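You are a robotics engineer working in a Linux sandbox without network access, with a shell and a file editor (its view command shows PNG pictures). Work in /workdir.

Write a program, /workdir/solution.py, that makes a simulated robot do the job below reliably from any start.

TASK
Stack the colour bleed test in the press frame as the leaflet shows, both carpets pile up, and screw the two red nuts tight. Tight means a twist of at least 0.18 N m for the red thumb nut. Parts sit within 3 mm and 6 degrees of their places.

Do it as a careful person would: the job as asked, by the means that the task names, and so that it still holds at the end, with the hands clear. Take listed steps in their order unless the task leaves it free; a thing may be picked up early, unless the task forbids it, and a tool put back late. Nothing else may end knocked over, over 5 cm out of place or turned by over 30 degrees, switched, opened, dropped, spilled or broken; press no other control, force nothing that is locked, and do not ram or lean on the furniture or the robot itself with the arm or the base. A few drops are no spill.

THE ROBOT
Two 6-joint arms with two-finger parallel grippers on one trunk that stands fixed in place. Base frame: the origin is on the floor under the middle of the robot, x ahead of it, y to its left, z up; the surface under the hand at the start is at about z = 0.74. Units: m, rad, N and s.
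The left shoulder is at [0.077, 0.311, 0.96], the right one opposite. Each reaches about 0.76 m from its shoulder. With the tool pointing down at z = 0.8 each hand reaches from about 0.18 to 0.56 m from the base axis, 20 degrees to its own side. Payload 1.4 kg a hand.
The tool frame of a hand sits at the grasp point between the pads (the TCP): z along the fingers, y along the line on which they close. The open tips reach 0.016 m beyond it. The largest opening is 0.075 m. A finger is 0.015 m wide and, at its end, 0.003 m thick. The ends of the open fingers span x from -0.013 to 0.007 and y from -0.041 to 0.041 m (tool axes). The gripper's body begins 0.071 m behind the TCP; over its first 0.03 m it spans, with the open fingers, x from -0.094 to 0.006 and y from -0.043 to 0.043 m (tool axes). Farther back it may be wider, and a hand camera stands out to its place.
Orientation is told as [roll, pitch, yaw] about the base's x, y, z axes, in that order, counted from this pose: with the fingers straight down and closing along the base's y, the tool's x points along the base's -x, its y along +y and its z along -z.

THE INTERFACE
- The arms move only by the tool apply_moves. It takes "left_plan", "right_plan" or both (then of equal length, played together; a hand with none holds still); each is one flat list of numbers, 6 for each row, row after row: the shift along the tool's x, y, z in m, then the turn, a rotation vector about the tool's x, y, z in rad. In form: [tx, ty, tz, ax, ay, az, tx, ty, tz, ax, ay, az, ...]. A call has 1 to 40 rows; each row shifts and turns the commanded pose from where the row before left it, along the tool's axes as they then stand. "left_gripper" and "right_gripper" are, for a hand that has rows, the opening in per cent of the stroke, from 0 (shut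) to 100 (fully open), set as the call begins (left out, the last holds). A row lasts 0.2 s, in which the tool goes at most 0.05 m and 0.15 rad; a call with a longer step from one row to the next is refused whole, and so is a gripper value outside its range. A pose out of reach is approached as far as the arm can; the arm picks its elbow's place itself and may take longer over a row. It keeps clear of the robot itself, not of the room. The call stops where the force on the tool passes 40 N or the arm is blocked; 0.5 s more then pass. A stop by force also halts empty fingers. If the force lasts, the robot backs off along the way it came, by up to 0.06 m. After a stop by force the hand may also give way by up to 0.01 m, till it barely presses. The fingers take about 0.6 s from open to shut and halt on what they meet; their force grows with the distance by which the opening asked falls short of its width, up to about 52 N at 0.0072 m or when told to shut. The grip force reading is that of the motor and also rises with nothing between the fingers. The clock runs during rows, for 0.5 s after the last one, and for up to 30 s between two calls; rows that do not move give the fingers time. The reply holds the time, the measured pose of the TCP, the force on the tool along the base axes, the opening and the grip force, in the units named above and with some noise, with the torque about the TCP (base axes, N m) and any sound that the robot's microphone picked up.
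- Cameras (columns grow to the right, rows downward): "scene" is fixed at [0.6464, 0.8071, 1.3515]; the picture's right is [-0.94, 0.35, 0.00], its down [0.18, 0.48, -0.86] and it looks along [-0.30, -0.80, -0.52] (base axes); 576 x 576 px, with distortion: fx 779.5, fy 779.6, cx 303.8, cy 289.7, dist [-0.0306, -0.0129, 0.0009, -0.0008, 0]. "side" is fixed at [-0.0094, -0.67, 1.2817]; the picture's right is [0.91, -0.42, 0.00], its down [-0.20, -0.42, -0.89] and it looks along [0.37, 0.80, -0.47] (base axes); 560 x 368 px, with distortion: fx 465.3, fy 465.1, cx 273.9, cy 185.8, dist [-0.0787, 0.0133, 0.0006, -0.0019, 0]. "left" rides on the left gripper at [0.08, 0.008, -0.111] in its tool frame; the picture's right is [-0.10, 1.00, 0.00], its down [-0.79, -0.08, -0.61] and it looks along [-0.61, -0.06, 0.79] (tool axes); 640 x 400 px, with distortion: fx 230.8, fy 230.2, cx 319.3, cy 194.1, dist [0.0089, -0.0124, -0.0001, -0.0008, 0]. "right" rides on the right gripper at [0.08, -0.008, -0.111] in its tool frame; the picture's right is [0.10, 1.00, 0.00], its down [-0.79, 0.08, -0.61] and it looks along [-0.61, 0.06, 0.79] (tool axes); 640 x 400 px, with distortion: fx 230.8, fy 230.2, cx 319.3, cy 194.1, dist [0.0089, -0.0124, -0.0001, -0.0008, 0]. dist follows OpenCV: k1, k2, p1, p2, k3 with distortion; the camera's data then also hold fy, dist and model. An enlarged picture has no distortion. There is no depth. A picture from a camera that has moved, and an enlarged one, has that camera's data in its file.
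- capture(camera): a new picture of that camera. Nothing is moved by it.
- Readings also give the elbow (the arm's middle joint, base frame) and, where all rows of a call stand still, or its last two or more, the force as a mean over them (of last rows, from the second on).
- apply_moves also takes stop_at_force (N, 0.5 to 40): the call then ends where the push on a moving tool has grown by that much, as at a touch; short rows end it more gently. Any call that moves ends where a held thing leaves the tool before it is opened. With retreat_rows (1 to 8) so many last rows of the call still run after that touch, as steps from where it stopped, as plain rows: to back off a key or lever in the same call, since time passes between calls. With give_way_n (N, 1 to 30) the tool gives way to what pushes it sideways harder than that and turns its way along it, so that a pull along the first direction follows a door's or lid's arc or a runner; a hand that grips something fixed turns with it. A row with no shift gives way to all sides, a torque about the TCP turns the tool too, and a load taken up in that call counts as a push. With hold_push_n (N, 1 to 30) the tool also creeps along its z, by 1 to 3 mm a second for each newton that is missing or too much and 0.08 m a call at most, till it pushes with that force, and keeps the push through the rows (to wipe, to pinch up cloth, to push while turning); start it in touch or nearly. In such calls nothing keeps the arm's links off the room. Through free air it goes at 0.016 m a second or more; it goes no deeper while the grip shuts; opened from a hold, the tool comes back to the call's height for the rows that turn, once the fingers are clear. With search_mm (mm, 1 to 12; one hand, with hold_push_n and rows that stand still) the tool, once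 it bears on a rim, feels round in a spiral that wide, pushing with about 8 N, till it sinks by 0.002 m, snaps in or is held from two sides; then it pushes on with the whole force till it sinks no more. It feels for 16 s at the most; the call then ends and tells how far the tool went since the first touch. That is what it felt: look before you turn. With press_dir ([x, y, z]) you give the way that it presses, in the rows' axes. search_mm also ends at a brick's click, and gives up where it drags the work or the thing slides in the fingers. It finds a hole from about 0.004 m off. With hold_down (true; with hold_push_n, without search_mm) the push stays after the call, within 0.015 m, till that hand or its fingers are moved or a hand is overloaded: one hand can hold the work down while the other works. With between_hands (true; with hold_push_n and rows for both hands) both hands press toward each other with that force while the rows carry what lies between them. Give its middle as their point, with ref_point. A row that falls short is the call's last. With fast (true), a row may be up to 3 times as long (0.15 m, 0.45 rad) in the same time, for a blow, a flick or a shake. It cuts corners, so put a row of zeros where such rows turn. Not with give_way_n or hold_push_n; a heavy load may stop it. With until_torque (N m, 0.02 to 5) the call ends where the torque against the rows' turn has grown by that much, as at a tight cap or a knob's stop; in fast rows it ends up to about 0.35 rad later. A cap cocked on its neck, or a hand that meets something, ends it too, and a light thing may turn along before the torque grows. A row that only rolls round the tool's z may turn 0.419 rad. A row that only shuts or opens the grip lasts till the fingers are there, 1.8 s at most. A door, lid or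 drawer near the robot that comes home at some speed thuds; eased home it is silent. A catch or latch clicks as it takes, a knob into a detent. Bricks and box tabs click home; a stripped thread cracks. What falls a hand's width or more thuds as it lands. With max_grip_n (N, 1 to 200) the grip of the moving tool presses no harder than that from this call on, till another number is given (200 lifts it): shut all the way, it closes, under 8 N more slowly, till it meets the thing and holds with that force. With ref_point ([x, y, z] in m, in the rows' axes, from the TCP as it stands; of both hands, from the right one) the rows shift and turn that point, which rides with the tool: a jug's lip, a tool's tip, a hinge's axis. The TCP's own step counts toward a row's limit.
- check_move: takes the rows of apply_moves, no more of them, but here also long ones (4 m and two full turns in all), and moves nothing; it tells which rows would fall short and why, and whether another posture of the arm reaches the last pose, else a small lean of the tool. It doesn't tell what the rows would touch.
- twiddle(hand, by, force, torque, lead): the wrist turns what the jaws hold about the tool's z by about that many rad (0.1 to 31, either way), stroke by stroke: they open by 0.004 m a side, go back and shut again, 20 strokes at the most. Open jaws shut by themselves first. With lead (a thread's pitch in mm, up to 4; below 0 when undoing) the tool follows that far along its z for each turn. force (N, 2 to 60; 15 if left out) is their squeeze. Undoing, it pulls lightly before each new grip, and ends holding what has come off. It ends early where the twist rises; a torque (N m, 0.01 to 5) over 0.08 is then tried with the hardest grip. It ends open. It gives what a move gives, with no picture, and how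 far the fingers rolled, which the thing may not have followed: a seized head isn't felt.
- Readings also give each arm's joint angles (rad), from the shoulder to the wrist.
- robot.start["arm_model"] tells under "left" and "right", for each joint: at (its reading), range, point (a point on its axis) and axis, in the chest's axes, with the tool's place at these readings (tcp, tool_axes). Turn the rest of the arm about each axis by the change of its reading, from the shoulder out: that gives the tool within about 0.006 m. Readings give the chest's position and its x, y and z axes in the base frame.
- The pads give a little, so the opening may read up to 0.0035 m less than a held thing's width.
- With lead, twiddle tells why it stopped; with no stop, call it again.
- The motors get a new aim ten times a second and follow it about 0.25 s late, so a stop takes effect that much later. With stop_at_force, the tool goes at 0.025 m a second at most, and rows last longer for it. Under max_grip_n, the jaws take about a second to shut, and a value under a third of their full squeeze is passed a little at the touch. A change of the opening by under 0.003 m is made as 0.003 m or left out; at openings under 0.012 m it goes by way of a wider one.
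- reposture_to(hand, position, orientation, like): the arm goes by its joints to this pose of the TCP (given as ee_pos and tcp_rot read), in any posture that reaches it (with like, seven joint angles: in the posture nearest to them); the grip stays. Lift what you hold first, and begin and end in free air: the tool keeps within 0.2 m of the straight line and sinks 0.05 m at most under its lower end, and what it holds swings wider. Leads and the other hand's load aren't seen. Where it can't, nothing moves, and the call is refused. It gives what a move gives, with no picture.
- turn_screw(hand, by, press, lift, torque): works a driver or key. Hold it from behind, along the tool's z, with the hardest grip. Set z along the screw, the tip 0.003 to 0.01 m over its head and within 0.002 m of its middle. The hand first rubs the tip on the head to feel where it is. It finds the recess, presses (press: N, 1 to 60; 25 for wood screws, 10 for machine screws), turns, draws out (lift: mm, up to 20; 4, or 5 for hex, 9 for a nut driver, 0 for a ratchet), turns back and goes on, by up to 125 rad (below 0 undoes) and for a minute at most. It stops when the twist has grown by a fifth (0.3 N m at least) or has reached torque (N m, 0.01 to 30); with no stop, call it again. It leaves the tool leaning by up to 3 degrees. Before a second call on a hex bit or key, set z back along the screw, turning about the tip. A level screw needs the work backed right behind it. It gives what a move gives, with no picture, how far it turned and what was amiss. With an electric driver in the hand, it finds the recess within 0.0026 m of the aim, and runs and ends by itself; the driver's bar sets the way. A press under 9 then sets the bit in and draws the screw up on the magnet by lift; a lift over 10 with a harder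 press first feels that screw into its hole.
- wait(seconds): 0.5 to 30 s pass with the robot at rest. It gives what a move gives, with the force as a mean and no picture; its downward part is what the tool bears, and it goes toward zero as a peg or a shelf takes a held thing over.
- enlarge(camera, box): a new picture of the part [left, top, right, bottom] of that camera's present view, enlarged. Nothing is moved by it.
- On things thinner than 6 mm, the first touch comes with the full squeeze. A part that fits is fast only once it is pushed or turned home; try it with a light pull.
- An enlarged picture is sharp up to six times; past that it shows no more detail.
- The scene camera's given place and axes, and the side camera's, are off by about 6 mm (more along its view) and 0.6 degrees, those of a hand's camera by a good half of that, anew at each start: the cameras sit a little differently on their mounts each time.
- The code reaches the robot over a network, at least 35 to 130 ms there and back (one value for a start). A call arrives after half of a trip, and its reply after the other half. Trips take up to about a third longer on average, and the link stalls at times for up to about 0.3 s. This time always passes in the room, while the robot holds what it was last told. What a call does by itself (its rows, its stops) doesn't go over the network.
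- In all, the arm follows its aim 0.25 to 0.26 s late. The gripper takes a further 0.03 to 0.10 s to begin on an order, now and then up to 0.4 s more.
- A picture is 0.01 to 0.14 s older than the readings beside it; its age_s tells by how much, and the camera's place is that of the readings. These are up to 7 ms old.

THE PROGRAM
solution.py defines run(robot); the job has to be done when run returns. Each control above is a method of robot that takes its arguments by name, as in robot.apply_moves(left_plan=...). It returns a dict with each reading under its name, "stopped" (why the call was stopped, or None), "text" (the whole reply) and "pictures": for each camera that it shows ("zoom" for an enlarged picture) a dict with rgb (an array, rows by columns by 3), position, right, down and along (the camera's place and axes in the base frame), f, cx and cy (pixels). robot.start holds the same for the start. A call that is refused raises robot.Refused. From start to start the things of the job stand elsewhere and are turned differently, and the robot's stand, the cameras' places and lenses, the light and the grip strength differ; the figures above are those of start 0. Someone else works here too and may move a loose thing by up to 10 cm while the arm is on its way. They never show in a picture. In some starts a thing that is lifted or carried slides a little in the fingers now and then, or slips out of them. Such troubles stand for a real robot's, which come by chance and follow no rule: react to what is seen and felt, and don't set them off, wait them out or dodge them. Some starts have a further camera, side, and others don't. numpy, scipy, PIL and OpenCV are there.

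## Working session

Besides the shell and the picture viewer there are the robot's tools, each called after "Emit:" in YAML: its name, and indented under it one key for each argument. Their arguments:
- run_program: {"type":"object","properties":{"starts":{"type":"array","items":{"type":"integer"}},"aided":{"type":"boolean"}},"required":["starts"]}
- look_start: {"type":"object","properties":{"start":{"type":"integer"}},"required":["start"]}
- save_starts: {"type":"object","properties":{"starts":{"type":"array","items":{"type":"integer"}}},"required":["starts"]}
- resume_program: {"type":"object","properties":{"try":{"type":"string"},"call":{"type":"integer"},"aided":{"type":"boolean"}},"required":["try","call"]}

Start 0 reads:
t: 0.0
left_ee_pos: [0.2613, 0.4605, 0.9896]
left_tcp_rot: [0.014, -0.004, 0.0]
left_force: [0.2, -1.3, 0.0]
left_moment: [-0.01, 0.0, -0.02]
left_gripper_width: 0.0752
left_grasp_force: 0.0
left_joint angles: [-0.572, 0.072, 0.0, 1.714, 1.347, 1.58, -0.572]
left_elbow: [0.092, 0.321, 1.223]
right_ee_pos: [0.3056, -0.1313, 0.9617]
right_tcp_rot: [0.0, 0.009, 0.003]
right_force: [0.2, -0.6, 0.2]
right_moment: [-0.01, -0.01, -0.03]
right_gripper_width: 0.0752
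right_grasp_force: 0.1
right_joint angles: [0.525, 0.25, 0.0, 1.62, 1.281, 1.566, 0.522]
right_elbow: [0.1338, -0.257, 1.2161]
chest position: [0.0, -0.0001, 0.9601]
chest axes: [[1.0, 0.0004, 0.0], [-0.0004, 1.0, 0.0], [0.0, 0.0, 1.0]]
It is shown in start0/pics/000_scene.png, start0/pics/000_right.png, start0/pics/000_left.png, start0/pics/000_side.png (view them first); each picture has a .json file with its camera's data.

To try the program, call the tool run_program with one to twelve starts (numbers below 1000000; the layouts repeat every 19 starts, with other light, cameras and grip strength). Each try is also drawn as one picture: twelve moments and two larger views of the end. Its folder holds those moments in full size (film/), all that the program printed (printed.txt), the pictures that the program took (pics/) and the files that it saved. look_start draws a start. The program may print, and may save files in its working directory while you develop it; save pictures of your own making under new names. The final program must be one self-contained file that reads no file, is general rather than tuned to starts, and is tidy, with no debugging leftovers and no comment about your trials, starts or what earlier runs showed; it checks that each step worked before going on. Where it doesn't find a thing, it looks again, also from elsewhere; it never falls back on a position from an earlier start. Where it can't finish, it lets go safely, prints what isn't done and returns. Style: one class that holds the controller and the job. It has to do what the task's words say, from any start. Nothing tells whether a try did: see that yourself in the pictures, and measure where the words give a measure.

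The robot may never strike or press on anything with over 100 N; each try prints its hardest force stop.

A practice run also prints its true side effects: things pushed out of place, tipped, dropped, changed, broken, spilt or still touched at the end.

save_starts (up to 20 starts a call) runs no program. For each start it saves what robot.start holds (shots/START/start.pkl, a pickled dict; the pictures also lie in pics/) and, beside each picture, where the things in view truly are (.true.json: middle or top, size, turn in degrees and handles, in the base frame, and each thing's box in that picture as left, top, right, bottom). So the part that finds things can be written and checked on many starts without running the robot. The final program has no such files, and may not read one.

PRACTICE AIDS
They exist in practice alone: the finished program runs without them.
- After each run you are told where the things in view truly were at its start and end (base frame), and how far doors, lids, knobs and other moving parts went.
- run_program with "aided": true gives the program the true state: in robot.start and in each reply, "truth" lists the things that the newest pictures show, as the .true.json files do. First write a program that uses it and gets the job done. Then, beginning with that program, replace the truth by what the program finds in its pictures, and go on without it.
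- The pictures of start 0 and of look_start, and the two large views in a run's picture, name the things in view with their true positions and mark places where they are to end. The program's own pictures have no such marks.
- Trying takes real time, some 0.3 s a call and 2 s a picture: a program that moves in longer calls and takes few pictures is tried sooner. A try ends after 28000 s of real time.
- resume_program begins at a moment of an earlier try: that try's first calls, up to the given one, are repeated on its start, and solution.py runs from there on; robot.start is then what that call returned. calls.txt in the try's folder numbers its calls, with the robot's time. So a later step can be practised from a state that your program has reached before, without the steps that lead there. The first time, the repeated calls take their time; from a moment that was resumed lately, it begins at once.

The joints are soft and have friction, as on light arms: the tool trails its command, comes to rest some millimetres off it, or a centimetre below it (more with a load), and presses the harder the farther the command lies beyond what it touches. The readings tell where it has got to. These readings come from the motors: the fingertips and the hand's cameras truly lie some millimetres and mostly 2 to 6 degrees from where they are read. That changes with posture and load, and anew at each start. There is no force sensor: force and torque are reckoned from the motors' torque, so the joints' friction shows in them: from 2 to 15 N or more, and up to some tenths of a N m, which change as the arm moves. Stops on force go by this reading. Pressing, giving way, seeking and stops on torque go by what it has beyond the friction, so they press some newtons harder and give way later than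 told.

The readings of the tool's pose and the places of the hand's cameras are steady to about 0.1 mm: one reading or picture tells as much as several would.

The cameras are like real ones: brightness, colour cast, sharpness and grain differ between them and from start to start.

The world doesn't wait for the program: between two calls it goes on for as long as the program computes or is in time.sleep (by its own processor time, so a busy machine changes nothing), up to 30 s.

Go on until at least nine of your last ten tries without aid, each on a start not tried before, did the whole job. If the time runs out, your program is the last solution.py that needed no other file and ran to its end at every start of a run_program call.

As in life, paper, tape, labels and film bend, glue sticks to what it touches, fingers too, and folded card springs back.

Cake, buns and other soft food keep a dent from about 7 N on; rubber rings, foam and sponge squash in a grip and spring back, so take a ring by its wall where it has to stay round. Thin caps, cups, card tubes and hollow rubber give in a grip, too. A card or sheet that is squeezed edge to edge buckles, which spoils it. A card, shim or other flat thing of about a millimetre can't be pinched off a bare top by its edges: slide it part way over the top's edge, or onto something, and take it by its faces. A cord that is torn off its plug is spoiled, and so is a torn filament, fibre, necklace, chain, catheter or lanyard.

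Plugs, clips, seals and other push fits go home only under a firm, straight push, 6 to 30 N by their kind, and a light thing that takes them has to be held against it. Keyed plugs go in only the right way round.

```bash
cd /workdir; ls -laR . | head -50; cat start0/pics/*.json
```

```text
.:
total 16
drwxr-xr-x  4 agent agent 4096 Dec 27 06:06 .
drwxr-xr-x 22 root  root  4096 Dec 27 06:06 ..
drwxr-xr-x  2 agent agent 4096 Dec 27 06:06 pics
drwxr-xr-x  3 agent agent 4096 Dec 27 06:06 start0

./pics:
total 8
drwxr-xr-x 2 agent agent 4096 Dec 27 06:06 .
drwxr-xr-x 4 agent agent 4096 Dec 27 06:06 ..

./start0:
total 12
drwxr-xr-x 3 agent agent 4096 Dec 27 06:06 .
drwxr-xr-x 4 agent agent 4096 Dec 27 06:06 ..
drwxr-xr-x 2 agent agent 4096 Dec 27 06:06 pics

./start0/pics:
total 1644
drwxr-xr-x 2 agent agent   4096 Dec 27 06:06 .
drwxr-xr-x 3 agent agent   4096 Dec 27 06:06 ..
-rw-r--r-- 1 agent agent    278 Jan  1  1970 000_left.json
-rw-r--r-- 1 agent agent 445511 Jan  1  1970 000_left.png
-rw-r--r-- 1 agent agent    276 Jan  1  1970 000_right.json
-rw-r--r-- 1 agent agent 316077 Jan  1  1970 000_right.png
-rw-r--r-- 1 agent agent    276 Jan  1  1970 000_scene.json
-rw-r--r-- 1 agent agent 539686 Jan  1  1970 000_scene.png
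-rw-r--r-- 1 agent agent    277 Jan  1  1970 000_side.json
-rw-r--r-- 1 agent agent 349595 Jan  1  1970 000_side.png
{"position": [0.1809, 0.4681, 1.1006], "right": [0.0968, 0.9953, 0.0122], "down": [0.7849, -0.084, 0.6139], "along": [0.6119, -0.0499, -0.7893], "f": 230.8, "cx": 319.3, "cy": 194.1, "fy": 230.2, "dist": [0.0089, -0.0124, -0.0001, -0.0008, 0], "model": "radial", "age_s": 0.042}{"position": [0.226, -0.1398, 1.0735], "right": [-0.1018, 0.9948, 0.0002], "down": [0.7921, 0.081, 0.605], "along": [0.6018, 0.0617, -0.7962], "f": 230.8, "cx": 319.3, "cy": 194.1, "fy": 230.2, "dist": [0.0089, -0.0124, -0.0001, -0.0008, 0], "model": "radial", "age_s": 0.028}{"position": [0.6464, 0.8071, 1.3515], "right": [-0.937, 0.3492, 0.0], "down": [0.1799, 0.4826, -0.8572], "along": [-0.2994, -0.8032, -0.515], "f": 779.5, "cx": 303.8, "cy": 289.7, "fy": 779.6, "dist": [-0.0306, -0.0129, 0.0009, -0.0008, 0], "model": "radial", "age_s": 0.058}{"position": [-0.0094, -0.67, 1.2817], "right": [0.9062, -0.4228, 0.0], "down": [-0.1967, -0.4217, -0.8852], "along": [0.3742, 0.8022, -0.4653], "f": 465.3, "cx": 273.9, "cy": 185.8, "fy": 465.1, "dist": [-0.0787, 0.0133, 0.0006, -0.0019, 0], "model": "radial", "age_s": 0.074}
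```

View /workdir/start0/pics/000_scene.png

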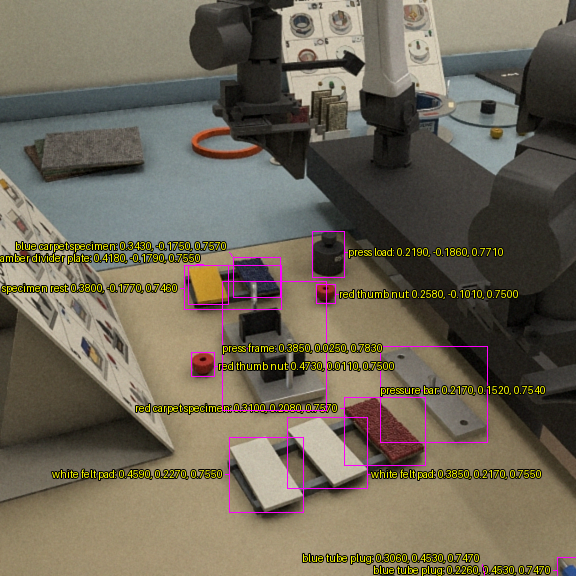

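View /workdir/start0/pics/000_right.png

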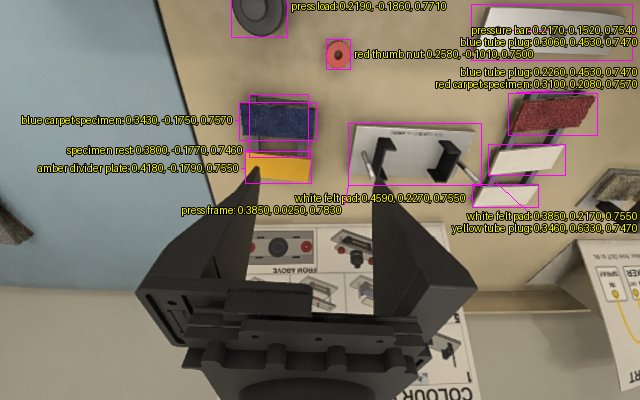

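View /workdir/start0/pics/000_left.png

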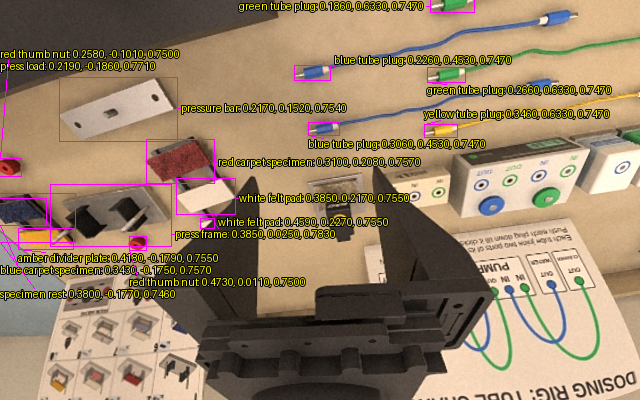

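View /workdir/start0/pics/000_side.png

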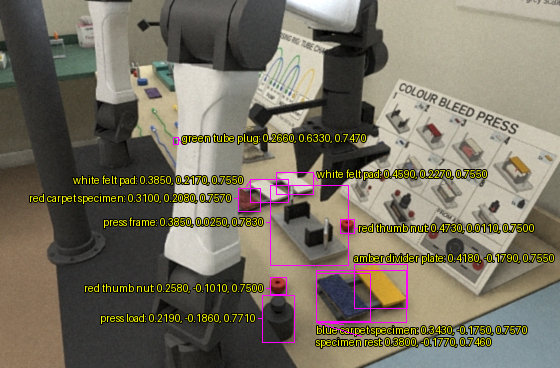

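```bash
cd /workdir; cat > solution.py <<'EOF'
import numpy as np
from PIL import Image
def run(robot):
    print({k:(v if k not in('pictures',) else list(v)) for k,v in robot.start.items()})
    print([m for m in dir(robot) if not m.startswith('_')])
    for cam,box in [('side',[340,70,560,300]),('side',[380,80,480,180]),('side',[460,90,560,200]),('side',[350,150,460,250]),('side',[420,180,540,290]),('side',[260,180,370,280]),('scene',[180,240,370,430]),('scene',[210,330,500,530])]:
        r=robot.enlarge(camera=cam,box=box)
        print({k:(v if k!='pictures' else {c:{a:(b if a!='rgb' else b.shape) for a,b in p.items()} for c,p in v.items()}) for k,v in r.items()})
EOF
nproc; free -g; python3 -c "import cv2,scipy,numpy,sys;print(cv2.__version__,scipy.__version__,numpy.__version__,sys.version)"; pip list 2>/dev/null
```

```text
2
               total        used        free      shared  buff/cache   available
Mem:               3           0           3           0           0           3
Swap:              0           0           0
4.12.0 1.16.1 2.3.5 3.13.15 (main, Aug  5 2026, 12:25:43) [GCC 15.3.0]
```

Emit:
run_program:
  starts: [0]
  aided: true

```text
start 0: the program ran to its end; ended at 1 s after 8 calls; force stops 0; side effects: none; picture: runs/001_start0/film.png
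truly, at the start (base frame, m): red carpet specimen middle [0.31, 0.208, 0.757], turned -81.0 degrees; white felt pad middle [0.385, 0.217, 0.755], turned -80.0 degrees; amber divider plate middle [0.418, -0.179, 0.755], turned -95.0 degrees; blue carpet specimen middle [0.343, -0.175, 0.757], turned -91.0 degrees; white felt pad middle [0.459, 0.227, 0.755], turned -85.0 degrees; pressure bar middle [0.217, 0.152, 0.754], turned -86.0 degrees; press load middle [0.219, -0.186, 0.771], turned -147.0 degrees; red thumb nut middle [0.473, 0.011, 0.75], turned 32.0 degrees; red thumb nut middle [0.258, -0.101, 0.75], turned 90.0 degrees; specimen rest middle [0.38, -0.177, 0.746], turned -93.0 degrees; blue tube plug middle [0.226, 0.453, 0.747], turned 1.0 degrees; blue tube plug middle [0.306, 0.453, 0.747], turned 1.0 degrees; press frame middle [0.385, 0.025, 0.783], turned -90.0 degrees; green tube plug middle [0.266, 0.633, 0.747], turned 1.0 degrees; green tube plug middle [0.186, 0.633, 0.747], turned 1.0 degrees; yellow tube plug middle [0.346, 0.633, 0.747], turned 1.0 degrees
truly, at the end (base frame, m): red carpet specimen middle [0.31, 0.208, 0.757], turned -81.0 degrees; white felt pad middle [0.385, 0.217, 0.755], turned -80.0 degrees; amber divider plate middle [0.418, -0.179, 0.755], turned -95.0 degrees; blue carpet specimen middle [0.343, -0.175, 0.757], turned -91.0 degrees; white felt pad middle [0.459, 0.227, 0.755], turned -85.0 degrees; pressure bar middle [0.217, 0.152, 0.754], turned -86.0 degrees; press load middle [0.219, -0.186, 0.771], turned -147.0 degrees; red thumb nut middle [0.473, 0.011, 0.75], turned 32.0 degrees; red thumb nut middle [0.258, -0.101, 0.75], turned 90.0 degrees; specimen rest middle [0.38, -0.177, 0.746], turned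 -93.0 degrees; blue tube plug middle [0.226, 0.453, 0.747], turned 1.0 degrees; blue tube plug middle [0.306, 0.453, 0.747], turned 1.0 degrees; press frame middle [0.385, 0.025, 0.783], turned -90.0 degrees; green tube plug middle [0.266, 0.633, 0.747], turned 1.0 degrees; green tube plug middle [0.186, 0.633, 0.747], turned 1.0 degrees; yellow tube plug middle [0.346, 0.633, 0.747], turned 1.0 degrees
ilt': 0, 'foot_top_z': [0.752, 0.762]}, {'name': 'white felt pad', 'centre': [0.385, 0.217, 0.755], 'size': [0.1, 0.044, 0.006], 'yaw': -80.0, 'tilt': 0, 'foot_top_z': [0.752, 0.758]}, {'name': 'amber divider plate', 'centre': [0.418, -0.179, 0.755], 'size': [0.1, 0.044, 0.006], 'yaw': -95.0, 'tilt': 0, 'foot_top_z': [0.752, 0.758]}, {'name': 'blue carpet specimen', 'centre': [0.343, -0.175, 0.757], 'size': [0.1, 0.044, 0.01], 'yaw': -91.0, 'tilt': 0, 'foot_top_z': [0.752, 0.762]}, {'name': 'white felt pad', 'centre': [0.459, 0.227, 0.755], 'size': [0.1, 0.044, 0.006], 'yaw': -85.0, 'tilt': 0, 'foot_top_z': [0.752, 0.758]}, {'name': 'pressure bar', 'centre': [0.217, 0.152, 0.754], 'size': [0.176, 0.044, 0.028], 'yaw': -86.0, 'tilt': 0, 'foot_top_z': [0.74, 0.768]}, {'name': 'press load', 'centre': [0.219, -0.186, 0.771], 'size': [0.05, 0.05, 0.062], 'yaw': -147.0, 'tilt': 0, 'foot_top_z': [0.74, 0.802]}, {'name': 'red thumb nut', 'centre': [0.473, 0.011, 0.75], 'size': [0.028, 0.028, 0.02], 'yaw': 32.0, 'tilt': 0, 'foot_top_z': [0.74, 0.76]}, {'name': 'red thumb nut', 'centre': [0.258, -0.101, 0.75], 'size': [0.028, 0.028, 0.02], 'yaw': 90.0, 'tilt': 0, 'foot_top_z': [0.74, 0.76]}, {'name': 'specimen rest', 'centre': [0.38, -0.177, 0.746], 'size': [0.078, 0.131, 0.012], 'yaw': -93.0, 'tilt': 0, 'foot_top_z': [0.74, 0.752]}, {'name': 'blue tube plug', 'centre': [0.226, 0.453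, 0.747], 'size': [0.015, 0.015, 0.048], 'yaw': 1.0, 'tilt': 90, 'foot_top_z': [0.739, 0.756]}, {'name': 'blue tube plug', 'centre': [0.306, 0.453, 0.747], 'size': [0.015, 0.015, 0.048], 'yaw': 1.0, 'tilt': 90, 'foot_top_z': [0.739, 0.756]}, {'name': 'press frame', 'centre': [0.385, 0.025, 0.783], 'size': [0.18, 0.084, 0.086], 'yaw': -90.0, 'tilt': 0, 'foot_top_z': [0.74, 0.826]}, {'name': 'green tube plug', 'centre': [0.266, 0.633, 0.747], 'size': [0.015, 0.015, 0.048], 'yaw': 1.0, 'tilt': 90, 'foot_top_z': [0.739, 0.756]}, {'name': 'green tube plug', 'centre': [0.186, 0.633, 0.747], 'size': [0.015, 0.015, 0.048], 'yaw': 1.0, 'tilt': 90, 'foot_top_z': [0.739, 0.756]}, {'name': 'yellow tube plug', 'centre': [0.346, 0.633, 0.747], 'size': [0.015, 0.015, 0.048], 'yaw': 1.0, 'tilt': 90, 'foot_top_z': [0.739, 0.756]}], 'pictures': {'zoom': {'position': array([0.6464, 0.8071, 1.3515]), 'right': array([-0.937 ,  0.3492,  0.    ]), 'down': array([ 0.1799,  0.4826, -0.8572]), 'along': array([-0.2994, -0.8032, -0.515 ]), 'f': 1541.4, 'cx': 185.7, 'cy': 9.4, 'age_s': 0.07, 'rgb': (576, 576, 3)}}}
```

Emit:
save_starts:
  starts: [0,1,2,3,4,5,6,7,8,9,10,11,12,13,14,15,16,17,18]

```text
shots/0: start.pkl, pics/000_scene.true.json, pics/000_right.true.json, pics/000_left.true.json, pics/000_side.true.json
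shots/1: start.pkl, pics/000_scene.true.json, pics/000_right.true.json, pics/000_left.true.json, pics/000_side.true.json
shots/2: start.pkl, pics/000_scene.true.json, pics/000_right.true.json, pics/000_left.true.json, pics/000_side.true.json
shots/3: start.pkl, pics/000_scene.true.json, pics/000_right.true.json, pics/000_left.true.json, pics/000_side.true.json
shots/4: start.pkl, pics/000_scene.true.json, pics/000_right.true.json, pics/000_left.true.json, pics/000_side.true.json
shots/5: start.pkl, pics/000_scene.true.json, pics/000_right.true.json, pics/000_left.true.json, pics/000_side.true.json
shots/6: start.pkl, pics/000_scene.true.json, pics/000_right.true.json, pics/000_left.true.json, pics/000_side.true.json
shots/7: start.pkl, pics/000_scene.true.json, pics/000_right.true.json, pics/000_left.true.json, pics/000_side.true.json
shots/8: start.pkl, pics/000_scene.true.json, pics/000_right.true.json, pics/000_left.true.json, pics/000_side.true.json
shots/9: start.pkl, pics/000_scene.true.json, pics/000_right.true.json, pics/000_left.true.json, pics/000_side.true.json
shots/10: start.pkl, pics/000_scene.true.json, pics/000_right.true.json, pics/000_left.true.json, pics/000_side.true.json
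shots/11: start.pkl, pics/000_scene.true.json, pics/000_right.true.json, pics/000_left.true.json, pics/000_side.true.json
shots/12: start.pkl, pics/000_scene.true.json, pics/000_right.true.json, pics/000_left.true.json, pics/000_side.true.json
shots/13: start.pkl, pics/000_scene.true.json, pics/000_right.true.json, pics/000_left.true.json, pics/000_side.true.json
shots/14: start.pkl, pics/000_scene.true.json, pics/000_right.true.json, pics/000_left.true.json, pics/000_side.true.json
shots/15: start.pkl, pics/000_scene.true.json, pics/000_right.true.json, pics/000_left.true.json, pics/000_side.true.json
shots/16: start.pkl, pics/000_scene.true.json, pics/000_right.true.json, pics/000_left.true.json, pics/000_side.true.json
shots/17: start.pkl, pics/000_scene.true.json, pics/000_right.true.json, pics/000_left.true.json, pics/000_side.true.json
shots/18: start.pkl, pics/000_scene.true.json, pics/000_right.true.json, pics/000_left.true.json, pics/000_side.true.json
```

```bash
cd /workdir; ls -R runs/001_start0 shots/0 shots/1; head -c 6000 runs/001_start0/printed.txt; cat runs/001_start0/calls.txt
```

```text
runs/001_start0:
calls.txt
film
film.png
pics
printed.txt
solution.py

runs/001_start0/film:
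00_0s.png
01_0s.png
02_0s.png
03_0s.png
04_0s.png
05_0s.png
06_1s.png
07_1s.png
08_1s.png
09_1s.png
10_1s.png
11_1s.png

runs/001_start0/pics:
000_left.json
000_left.png
000_right.json
000_right.png
000_scene.json
000_scene.png
000_side.json
000_side.png
001_zoom.json
001_zoom.png
002_zoom.json
002_zoom.png
003_zoom.json
003_zoom.png
004_zoom.json
004_zoom.png
005_zoom.json
005_zoom.png
006_zoom.json
006_zoom.png
007_zoom.json
007_zoom.png
008_zoom.json
008_zoom.png

shots/0:
pics
start.pkl

shots/0/pics:
000_left.json
000_left.png
000_left.true.json
000_right.json
000_right.png
000_right.true.json
000_scene.json
000_scene.png
000_scene.true.json
000_side.json
000_side.png
000_side.true.json

shots/1:
pics
start.pkl

shots/1/pics:
000_left.json
000_left.png
000_left.true.json
000_right.json
000_right.png
000_right.true.json
000_scene.json
000_scene.png
000_scene.true.json
000_side.json
000_side.png
000_side.true.json
{'stopped': None, 'text': 't: 0.0\nleft_ee_pos: [0.2613, 0.4605, 0.9896]\nleft_tcp_rot: [0.014, -0.004, 0.0]\nleft_force: [0.2, -1.3, 0.0]\nleft_moment: [-0.01, 0.0, -0.02]\nleft_gripper_width: 0.0752\nleft_grasp_force: 0.0\nleft_joint angles: [-0.572, 0.072, 0.0, 1.714, 1.347, 1.58, -0.572]\nleft_elbow: [0.092, 0.321, 1.223]\nright_ee_pos: [0.3056, -0.1313, 0.9617]\nright_tcp_rot: [0.0, 0.009, 0.003]\nright_force: [0.2, -0.6, 0.2]\nright_moment: [-0.01, -0.01, -0.03]\nright_gripper_width: 0.0752\nright_grasp_force: 0.1\nright_joint angles: [0.525, 0.25, 0.0, 1.62, 1.281, 1.566, 0.522]\nright_elbow: [0.1338, -0.257, 1.2161]\nchest position: [0.0, -0.0001, 0.9601]\nchest axes: [[1.0, 0.0004, 0.0], [-0.0004, 1.0, 0.0], [0.0, 0.0, 1.0]]', 't': 0.0, 'left_ee_pos': [0.2613, 0.4605, 0.9896], 'left_tcp_rot': [0.014, -0.004, 0.0], 'left_force': [0.2, -1.3, 0.0], 'left_moment':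 [-0.01, 0.0, -0.02], 'left_gripper_width': 0.0752, 'left_grasp_force': 0.0, 'left_joint angles': [-0.572, 0.072, 0.0, 1.714, 1.347, 1.58, -0.572], 'left_elbow': [0.092, 0.321, 1.223], 'right_ee_pos': [0.3056, -0.1313, 0.9617], 'right_tcp_rot': [0.0, 0.009, 0.003], 'right_force': [0.2, -0.6, 0.2], 'right_moment': [-0.01, -0.01, -0.03], 'right_gripper_width': 0.0752, 'right_grasp_force': 0.1, 'right_joint angles': [0.525, 0.25, 0.0, 1.62, 1.281, 1.566, 0.522], 'right_elbow': [0.1338, -0.257, 1.2161], 'chest position': [0.0, -0.0001, 0.9601], 'chest axes': [[1.0, 0.0004, 0.0], [-0.0004, 1.0, 0.0], [0.0, 0.0, 1.0]], 'truth': [{'name': 'red carpet specimen', 'centre': [0.31, 0.208, 0.757], 'size': [0.1, 0.044, 0.01], 'yaw': -81.0, 'tilt': 0, 'foot_top_z': [0.752, 0.762]}, {'name': 'white felt pad', 'centre': [0.385, 0.217, 0.755], 'size': [0.1, 0.044, 0.006], 'yaw': -80.0, 'tilt': 0, 'foot_top_z': [0.752, 0.758]}, {'name': 'amber divider plate', 'centre': [0.418, -0.179, 0.755], 'size': [0.1, 0.044, 0.006], 'yaw': -95.0, 'tilt': 0, 'foot_top_z': [0.752, 0.758]}, {'name': 'blue carpet specimen', 'centre': [0.343, -0.175, 0.757], 'size': [0.1, 0.044, 0.01], 'yaw': -91.0, 'tilt': 0, 'foot_top_z': [0.752, 0.762]}, {'name': 'white felt pad', 'centre': [0.459, 0.227, 0.755], 'size': [0.1, 0.044, 0.006], 'yaw': -85.0, 'tilt': 0, 'foot_top_z': [0.752, 0.758]}, {'name': 'pressure bar', 'centre': [0.217, 0.152, 0.754], 'size': [0.176, 0.044, 0.028], 'yaw': -86.0, 'tilt': 0, 'foot_top_z': [0.74, 0.768]}, {'name': 'press load', 'centre': [0.219, -0.186, 0.771], 'size': [0.05, 0.05, 0.062], 'yaw': -147.0, 'tilt': 0, 'foot_top_z': [0.74, 0.802]}, {'name': 'red thumb nut', 'centre': [0.473, 0.011, 0.75], 'size': [0.028, 0.028, 0.02], 'yaw': 32.0, 'tilt': 0, 'foot_top_z': [0.74, 0.76]}, {'name':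 'red thumb nut', 'centre': [0.258, -0.101, 0.75], 'size': [0.028, 0.028, 0.02], 'yaw': 90.0, 'tilt': 0, 'foot_top_z': [0.74, 0.76]}, {'name': 'specimen rest', 'centre': [0.38, -0.177, 0.746], 'size': [0.078, 0.131, 0.012], 'yaw': -93.0, 'tilt': 0, 'foot_top_z': [0.74, 0.752]}, {'name': 'blue tube plug', 'centre': [0.226, 0.453, 0.747], 'size': [0.015, 0.015, 0.048], 'yaw': 1.0, 'tilt': 90, 'foot_top_z': [0.739, 0.756]}, {'name': 'blue tube plug', 'centre': [0.306, 0.453, 0.747], 'size': [0.015, 0.015, 0.048], 'yaw': 1.0, 'tilt': 90, 'foot_top_z': [0.739, 0.756]}, {'name': 'press frame', 'centre': [0.385, 0.025, 0.783], 'size': [0.18, 0.084, 0.086], 'yaw': -90.0, 'tilt': 0, 'foot_top_z': [0.74, 0.826]}, {'name': 'green tube plug', 'centre': [0.266, 0.633, 0.747], 'size': [0.015, 0.015, 0.048], 'yaw': 1.0, 'tilt': 90, 'foot_top_z': [0.739, 0.756]}, {'name': 'green tube plug', 'centre': [0.186, 0.633, 0.747], 'size': [0.015, 0.015, 0.048], 'yaw': 1.0, 'tilt': 90, 'foot_top_z': [0.739, 0.756]}, {'name': 'yellow tube plug', 'centre': [0.346, 0.633, 0.747], 'size': [0.015, 0.015, 0.048], 'yaw': 1.0, 'tilt': 90, 'foot_top_z': [0.739, 0.756]}], 'pictures': ['scene', 'right', 'left', 'side'], 'arm_model': {'left': {'at': [-0.57299, 0.07086, 0.0, 1.71426, 1.3467, 1.5804, -0.57317], 'range': [[-2.58309, 3.01942], [-1.53589, 2.05949], [0.0, 0.0], [0.03491, 3.05433], [-1.53589, 1.53589], [0.03491, 3.10669], [-2.05949, 2.05949]], 'point': [[0.06, 0.3, -0.0409], [0.0768, 0.3108, 0.0], [0.0768, 0.3108, 0.0], [0.0925, 0.3209, 0.2633], [0.3044, 0.4577, 0.2699], [0.3382, 0.4795, 0.1963], [0.3051, 0.4585, 0.1606]], 'axis': [[0.0, 0.0, -1.0], [-0.5422, 0.8403, 0.0], [0.0, 0.0, 0.0], [-0.5422, 0.8403, 0.0], [-0.5422, 0.8403, 0.0], [0.8402, 0.5421, 0.0098], [-0.0031, -0.0134, 0.9999]], 'slides':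 [False, False, False, False, False, False, False], 'tcp': [0.2615, 0.4603, 0.0294], 'tool_axes': [[-1.0, 0.0002, -0.0031], [0.0001, 0.9999, 0.0134], [0.0031, 0.0134, -0.9999]]}, 'right': {'at': [0.52552, 0.24906, 0.0, 1.61897, 1.28142, 1.56573, 0.52185], 'range': [[-2.58309, 3.01942], [-1.53589, 2.05949], [0.0, 0.0], [0.03491, 3.05433], [-1.53589, 1.53589], [0.03491, 3.10669], [-2.05949, 2.05949]], 'point': [[0.06, -0.3, -0.0409], [0.0773, -0.2899, 0.0], [0.0773, -0.2899, 0.0], [0.1336, -0.2573, 0.2559], [0.3514, -0.131, 0.2415], [0.3851, -0.1114, 0.1672], [0.3506, -0.1313, 0.1322]], 'axis': [[0.0, 0.0, 1.0], [-0.5017, 0.865, 0.0], [0.0, 0.0, 0.0], [-0.5017, 0.865, 0.0], [-0.5017, 0.865, 0.0], [-0.865, -0.5017, 0.0078], [-0.0092, 0.0004, -1.0]], 'slides': [False, False, False, False, False, False, False], 'tcp': [0.3054, -0.1314, 0.0016], 'tool_axes': [[-1.0, -0.0037, 0.0092], [-0.0037, 1.0, 0.0005], [-0.0092, 0.0004, -1.0]]}}}
['Refused', 'start']
{'stopped': None, 'text': '1.55 times; it has an f, cx and cy of its own', '1.55 times; it has an f, cx and cy of its own': '', 'truth': [{'name': 'red carpet specimen', 'centre': [0.31, 0.208, 0.757], 'size': [0.1, 0.044, 0.01], 'yaw': -81.0, 'tilt': 0, 'foot_top_z': [0.752, 0.762]}, {'name': 'white felt pad', 'centre': [0.385, 0.217, 0.755], 'size': [0.1, 0.044, 0.006], 'yaw': -80.0, 'tilt': 0, 'foot_top_z': [0.752, 0.758]}, {'name': 'amber divider plate', 'centre': [0.418, -0.179, 0.755], 'size': [0.1, 0.044, 0.006], 'yaw': -95.0, 'tilt1 0.1 s enlarge
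2 0.3 s enlarge
3 0.4 s enlarge
4 0.5 s enlarge
5 0.7 s enlarge
6 0.8 s enlarge
7 0.9 s enlarge
8 1.1 s enlarge
```

View /workdir/runs/001_start0/film.png

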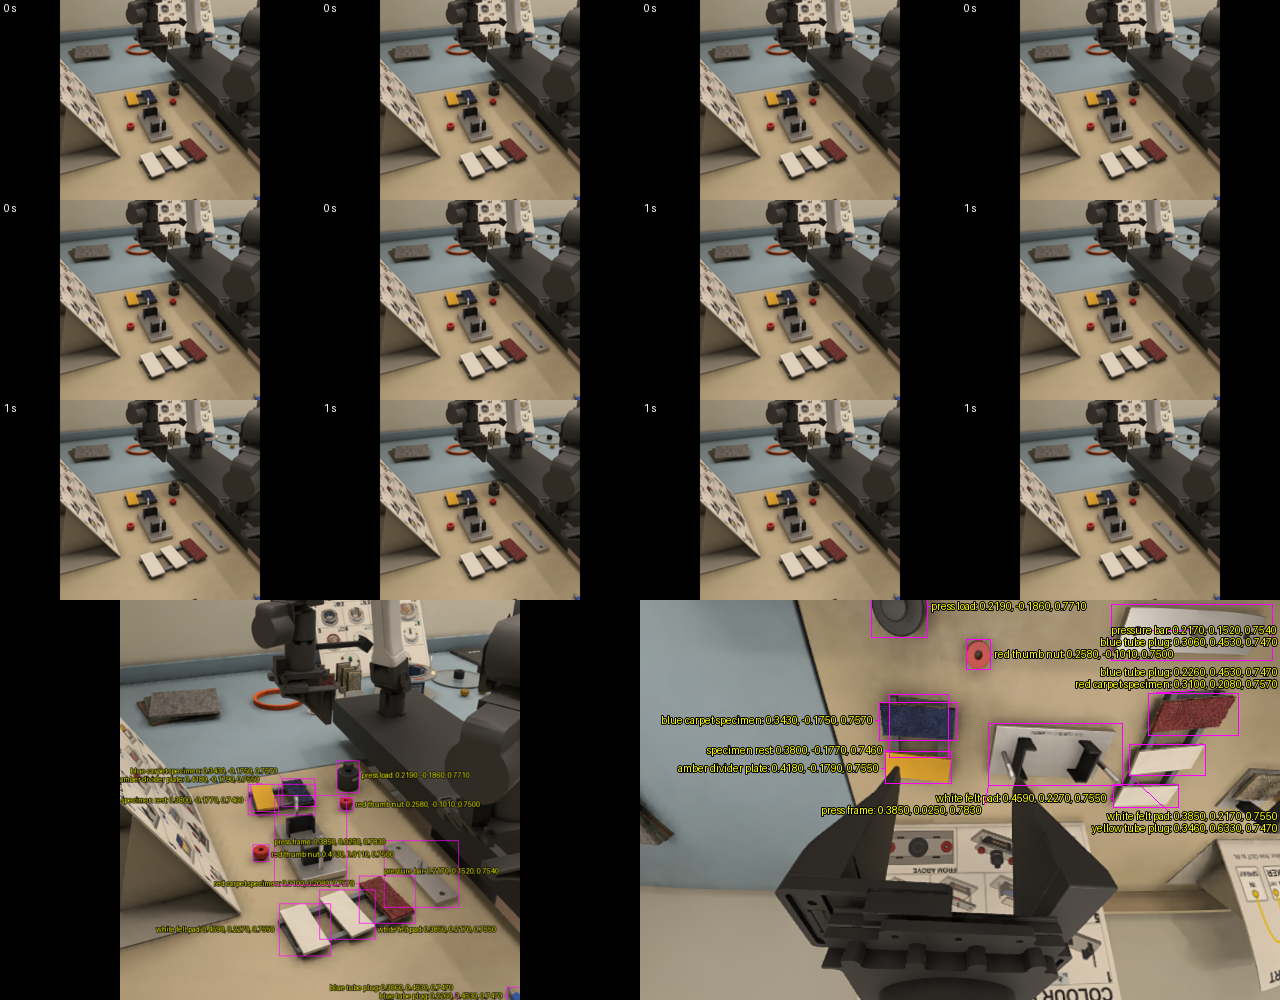

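```bash
cd /workdir; mkdir -p view; cat > montage.py <<'EOF'
import sys
from PIL import Image, ImageDraw
def montage(files,out,cols=2,scale=1.0,label=True):
    ims=[Image.open(f).convert('RGB') for f in files]
    ims=[i.resize((int(i.width*scale),int(i.height*scale)),Image.LANCZOS) for i in ims]
    w=max(i.width for i in ims);h=max(i.height for i in ims)
    rows=(len(ims)+cols-1)//cols
    M=Image.new('RGB',(w*cols,h*rows))
    for k,(i,f) in enumerate(zip(ims,files)):
        M.paste(i,((k%cols)*w,(k//cols)*h))
        if label: ImageDraw.Draw(M).text(((k%cols)*w+3,(k//cols)*h+3),'/'.join(f.split('/')[-3:]),fill=(255,255,0))
    M.save(out)
if __name__=='__main__':
    montage(sys.argv[4:],sys.argv[1],int(sys.argv[2]),float(sys.argv[3]))
EOF
python3 montage.py view/a.png 3 1 runs/001_start0/pics/00[1-5]_zoom.png; python3 montage.py view/b.png 3 1 runs/001_start0/pics/00[6-8]_zoom.png
```

```text
(no output)
```

View /workdir/view/a.png

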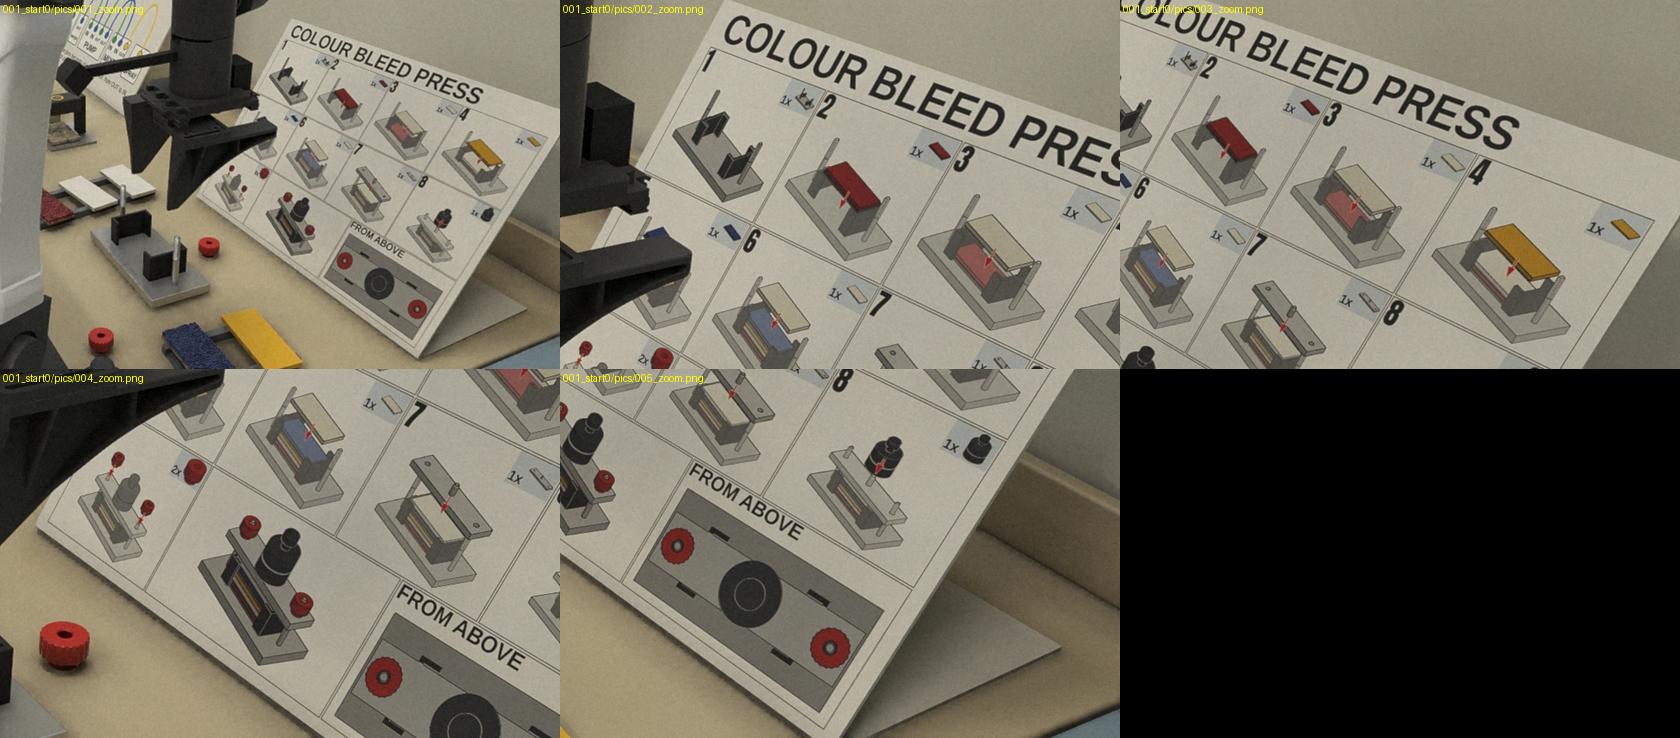

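View /workdir/view/b.png

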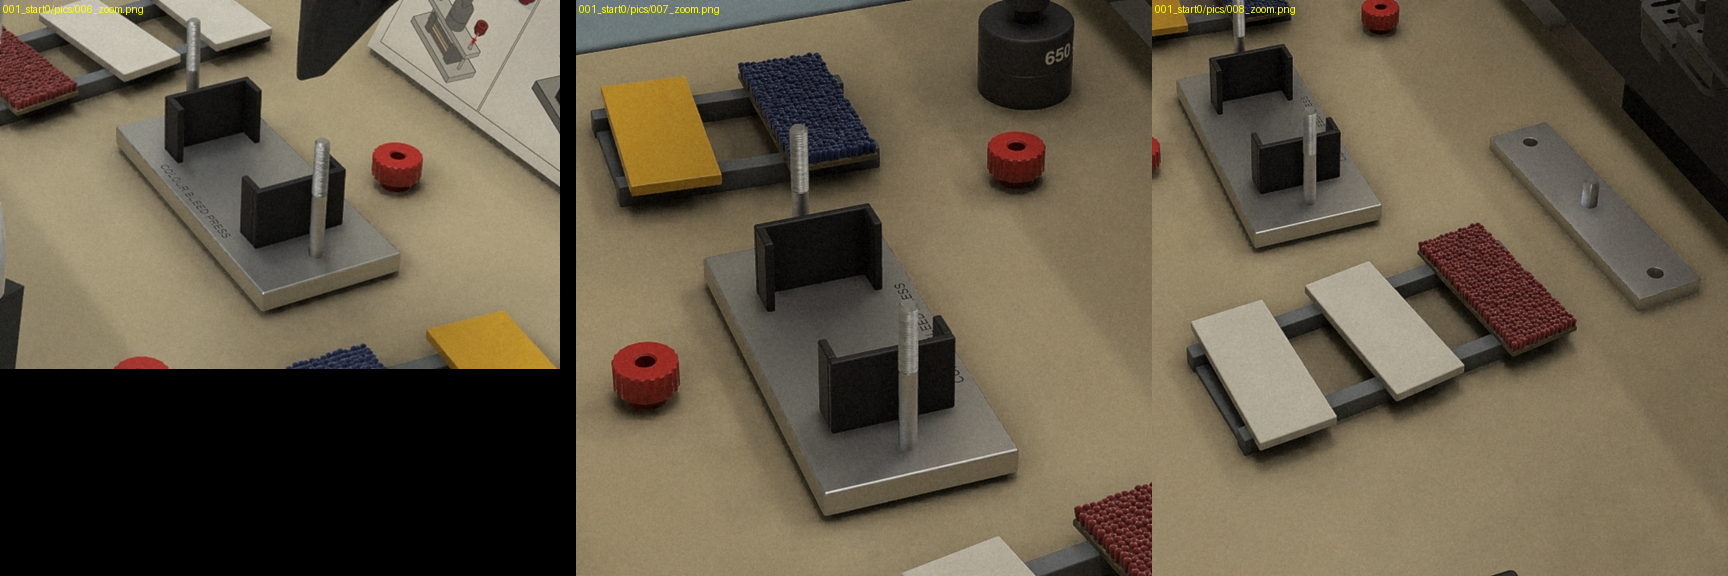

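```bash
cd /workdir; python3 montage.py view/a.png 5 0.65 $(for i in 0 1 2 3 4 5 6 7 8 9; do echo shots/$i/pics/000_scene.png; done); python3 montage.py view/b.png 5 0.65 $(for i in 10 11 12 13 14 15 16 17 18; do echo shots/$i/pics/000_scene.png; done)
python3 - <<'EOF'
import pickle,json,numpy as np
for s in range(19):
    d=pickle.load(open(f'/workdir/shots/{s}/start.pkl','rb'))
    T={}
    for c in d['pictures']:
        for t in json.load(open(f'/workdir/shots/{s}/pics/000_{c}.true.json')) if 1 else []:
            if isinstance(t,str): continue
            T[(t['name'],tuple(t.get('centre',t.get('top',[0]))))]=t
    print('S',s,list(d['pictures']),'L',d['left_ee_pos'],'R',d['right_ee_pos'],'scene',d['pictures']['scene']['position'])
    short={'red carpet specimen':'red','blue carpet specimen':'blue','white felt pad':'felt','amber divider plate':'amber','pressure bar':'bar','press load':'load','red thumb nut':'nut','press frame':'FRAME'}
    print('   ',' '.join(f"{short[n]}({c[0]:.2f},{c[1]:.2f},{t['yaw']:.0f})" for (n,c),t in sorted(T.items()) if n in short), 'z', [t['foot_top_z'] for (n,c),t in T.items() if n=='press frame'])
    print('    other:',set(n for n,c in T if n not in short))
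EOF
head -c 600 shots/0/pics/000_scene.true.json
```

```text
S 0 ['scene', 'right', 'left', 'side'] L [0.2613, 0.4605, 0.9896] R [0.3056, -0.1313, 0.9617] scene [0.6464 0.8071 1.3515]
     z []
    other: set()
S 1 ['scene', 'right', 'left', 'side'] L [0.2762, 0.4435, 0.9599] R [0.3361, -0.2067, 0.962] scene [0.4232 0.6641 1.5708]
     z []
    other: set()
S 2 ['scene', 'right', 'left', 'side'] L [0.3139, 0.1112, 0.99] R [0.3273, -0.2195, 0.9622] scene [0.0537 0.4617 1.838 ]
     z []
    other: set()
S 3 ['scene', 'right', 'left', 'side'] L [0.3229, 0.0888, 0.9625] R [0.3049, -0.1374, 0.9623] scene [ 0.7073 -0.8663  1.6637]
     z []
    other: set()
S 4 ['scene', 'right', 'left', 'side'] L [0.3444, 0.1949, 0.9631] R [0.3015, -0.144, 0.9623] scene [ 0.6708 -0.5888  1.3267]
     z []
    other: set()
S 5 ['scene', 'right', 'left', 'side'] L [0.2729, 0.0368, 0.9648] R [0.3283, -0.2146, 0.9621] scene [ 0.1695 -0.7273  1.3886]
     z []
    other: set()
S 6 ['scene', 'right', 'left', 'side'] L [0.3161, 0.2351, 0.9628] R [0.2895, -0.4179, 0.9592] scene [ 0.4994 -0.5079  1.6276]
     z []
    other: set()
S 7 ['scene', 'right', 'left', 'side'] L [0.3038, 0.1363, 0.9624] R [0.2908, -0.1663, 1.0068] scene [0.7228 0.3935 1.5953]
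     z []
    other: set()
S 8 ['scene', 'right', 'left', 'side'] L [0.3439, 0.1951, 0.962] R [0.2757, -0.4444, 0.9987] scene [0.7342 0.4495 1.5088]
     z []
    other: set()
S 9 ['scene', 'right', 'left', 'side'] L [0.3082, 0.2475, 0.9622] R [0.3242, -0.0827, 0.9615] scene [0.6487 0.6054 1.4703]
     z []
    other: set()
S 10 ['scene', 'right', 'left', 'side'] L [0.2756, 0.4439, 0.9597] R [0.2901, -0.1664, 0.9837] scene [0.6901 0.8006 1.8612]
     z []
    other: set()
S 11 ['scene', 'right', 'left', 'side'] L [0.3088, 0.131, 0.9624] R [0.3122, -0.1165, 0.9622] scene [ 0.6823 -0.9049  1.5728]
     z []
    other: set()
S 12 ['scene', 'right', 'left', 'side'] L [0.3212, 0.0918, 0.9636] R [0.3425, -0.1985, 0.9618] scene [ 0.0019 -0.7592  1.1903]
     z []
    other: set()
S 13 ['scene', 'right', 'left', 'side'] L [0.3254, 0.0853, 0.961] R [0.2933, -0.159, 0.9855] scene [0.7971 0.4845 1.467 ]
     z []
    other: set()
S 14 ['scene', 'right', 'left', 'side'] L [0.268, 0.0505, 0.9629] R [0.3204, -0.2305, 0.9622] scene [ 0.7446 -0.3712  1.5351]
     z []
    other: set()
S 15 ['scene', 'right', 'left', 'side'] L [0.3043, 0.136, 0.9619] R [0.3346, -0.2096, 0.9619] scene [ 0.705  -0.5314  1.5315]
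     z []
    other: set()
S 16 ['scene', 'right', 'left', 'side'] L [0.2717, -0.0095, 0.9641] R [0.2966, -0.2571, 0.964] scene [0.6677 0.2041 1.5898]
     z []
    other: set()
S 17 ['scene', 'right', 'left', 'side'] L [0.299, 0.1483, 0.9936] R [0.3163, -0.1069, 0.9618] scene [0.6647 0.6747 1.8367]
     z []
    other: set()
S 18 ['scene', 'right', 'left', 'side'] L [0.3585, 0.2192, 0.9619] R [0.3185, -0.1029, 0.9611] scene [ 0.6465 -0.8839  1.5362]
     z []
    other: set()
{"time_s": 0.0, "things": [{"name": "red carpet specimen", "centre": [0.31, 0.208, 0.757], "size": [0.1, 0.044, 0.01], "yaw": -81.0, "tilt": 0, "foot_top_z": [0.752, 0.762], "box": [344, 397, 425, 465]}, {"name": "white felt pad", "centre": [0.385, 0.217, 0.755], "size": [0.1, 0.044, 0.006], "yaw": -80.0, "tilt": 0, "foot_top_z": [0.752, 0.758], "box": [287, 417, 367, 488]}, {"name": "amber divider plate", "centre": [0.418, -0.179, 0.755], "size": [0.1, 0.044, 0.006], "yaw": -95.0, "tilt": 0, "foot_top_z": [0.752, 0.758], "box": [188, 265, 228, 304]}, {"name": "blue carpet specimen", "centre":
```

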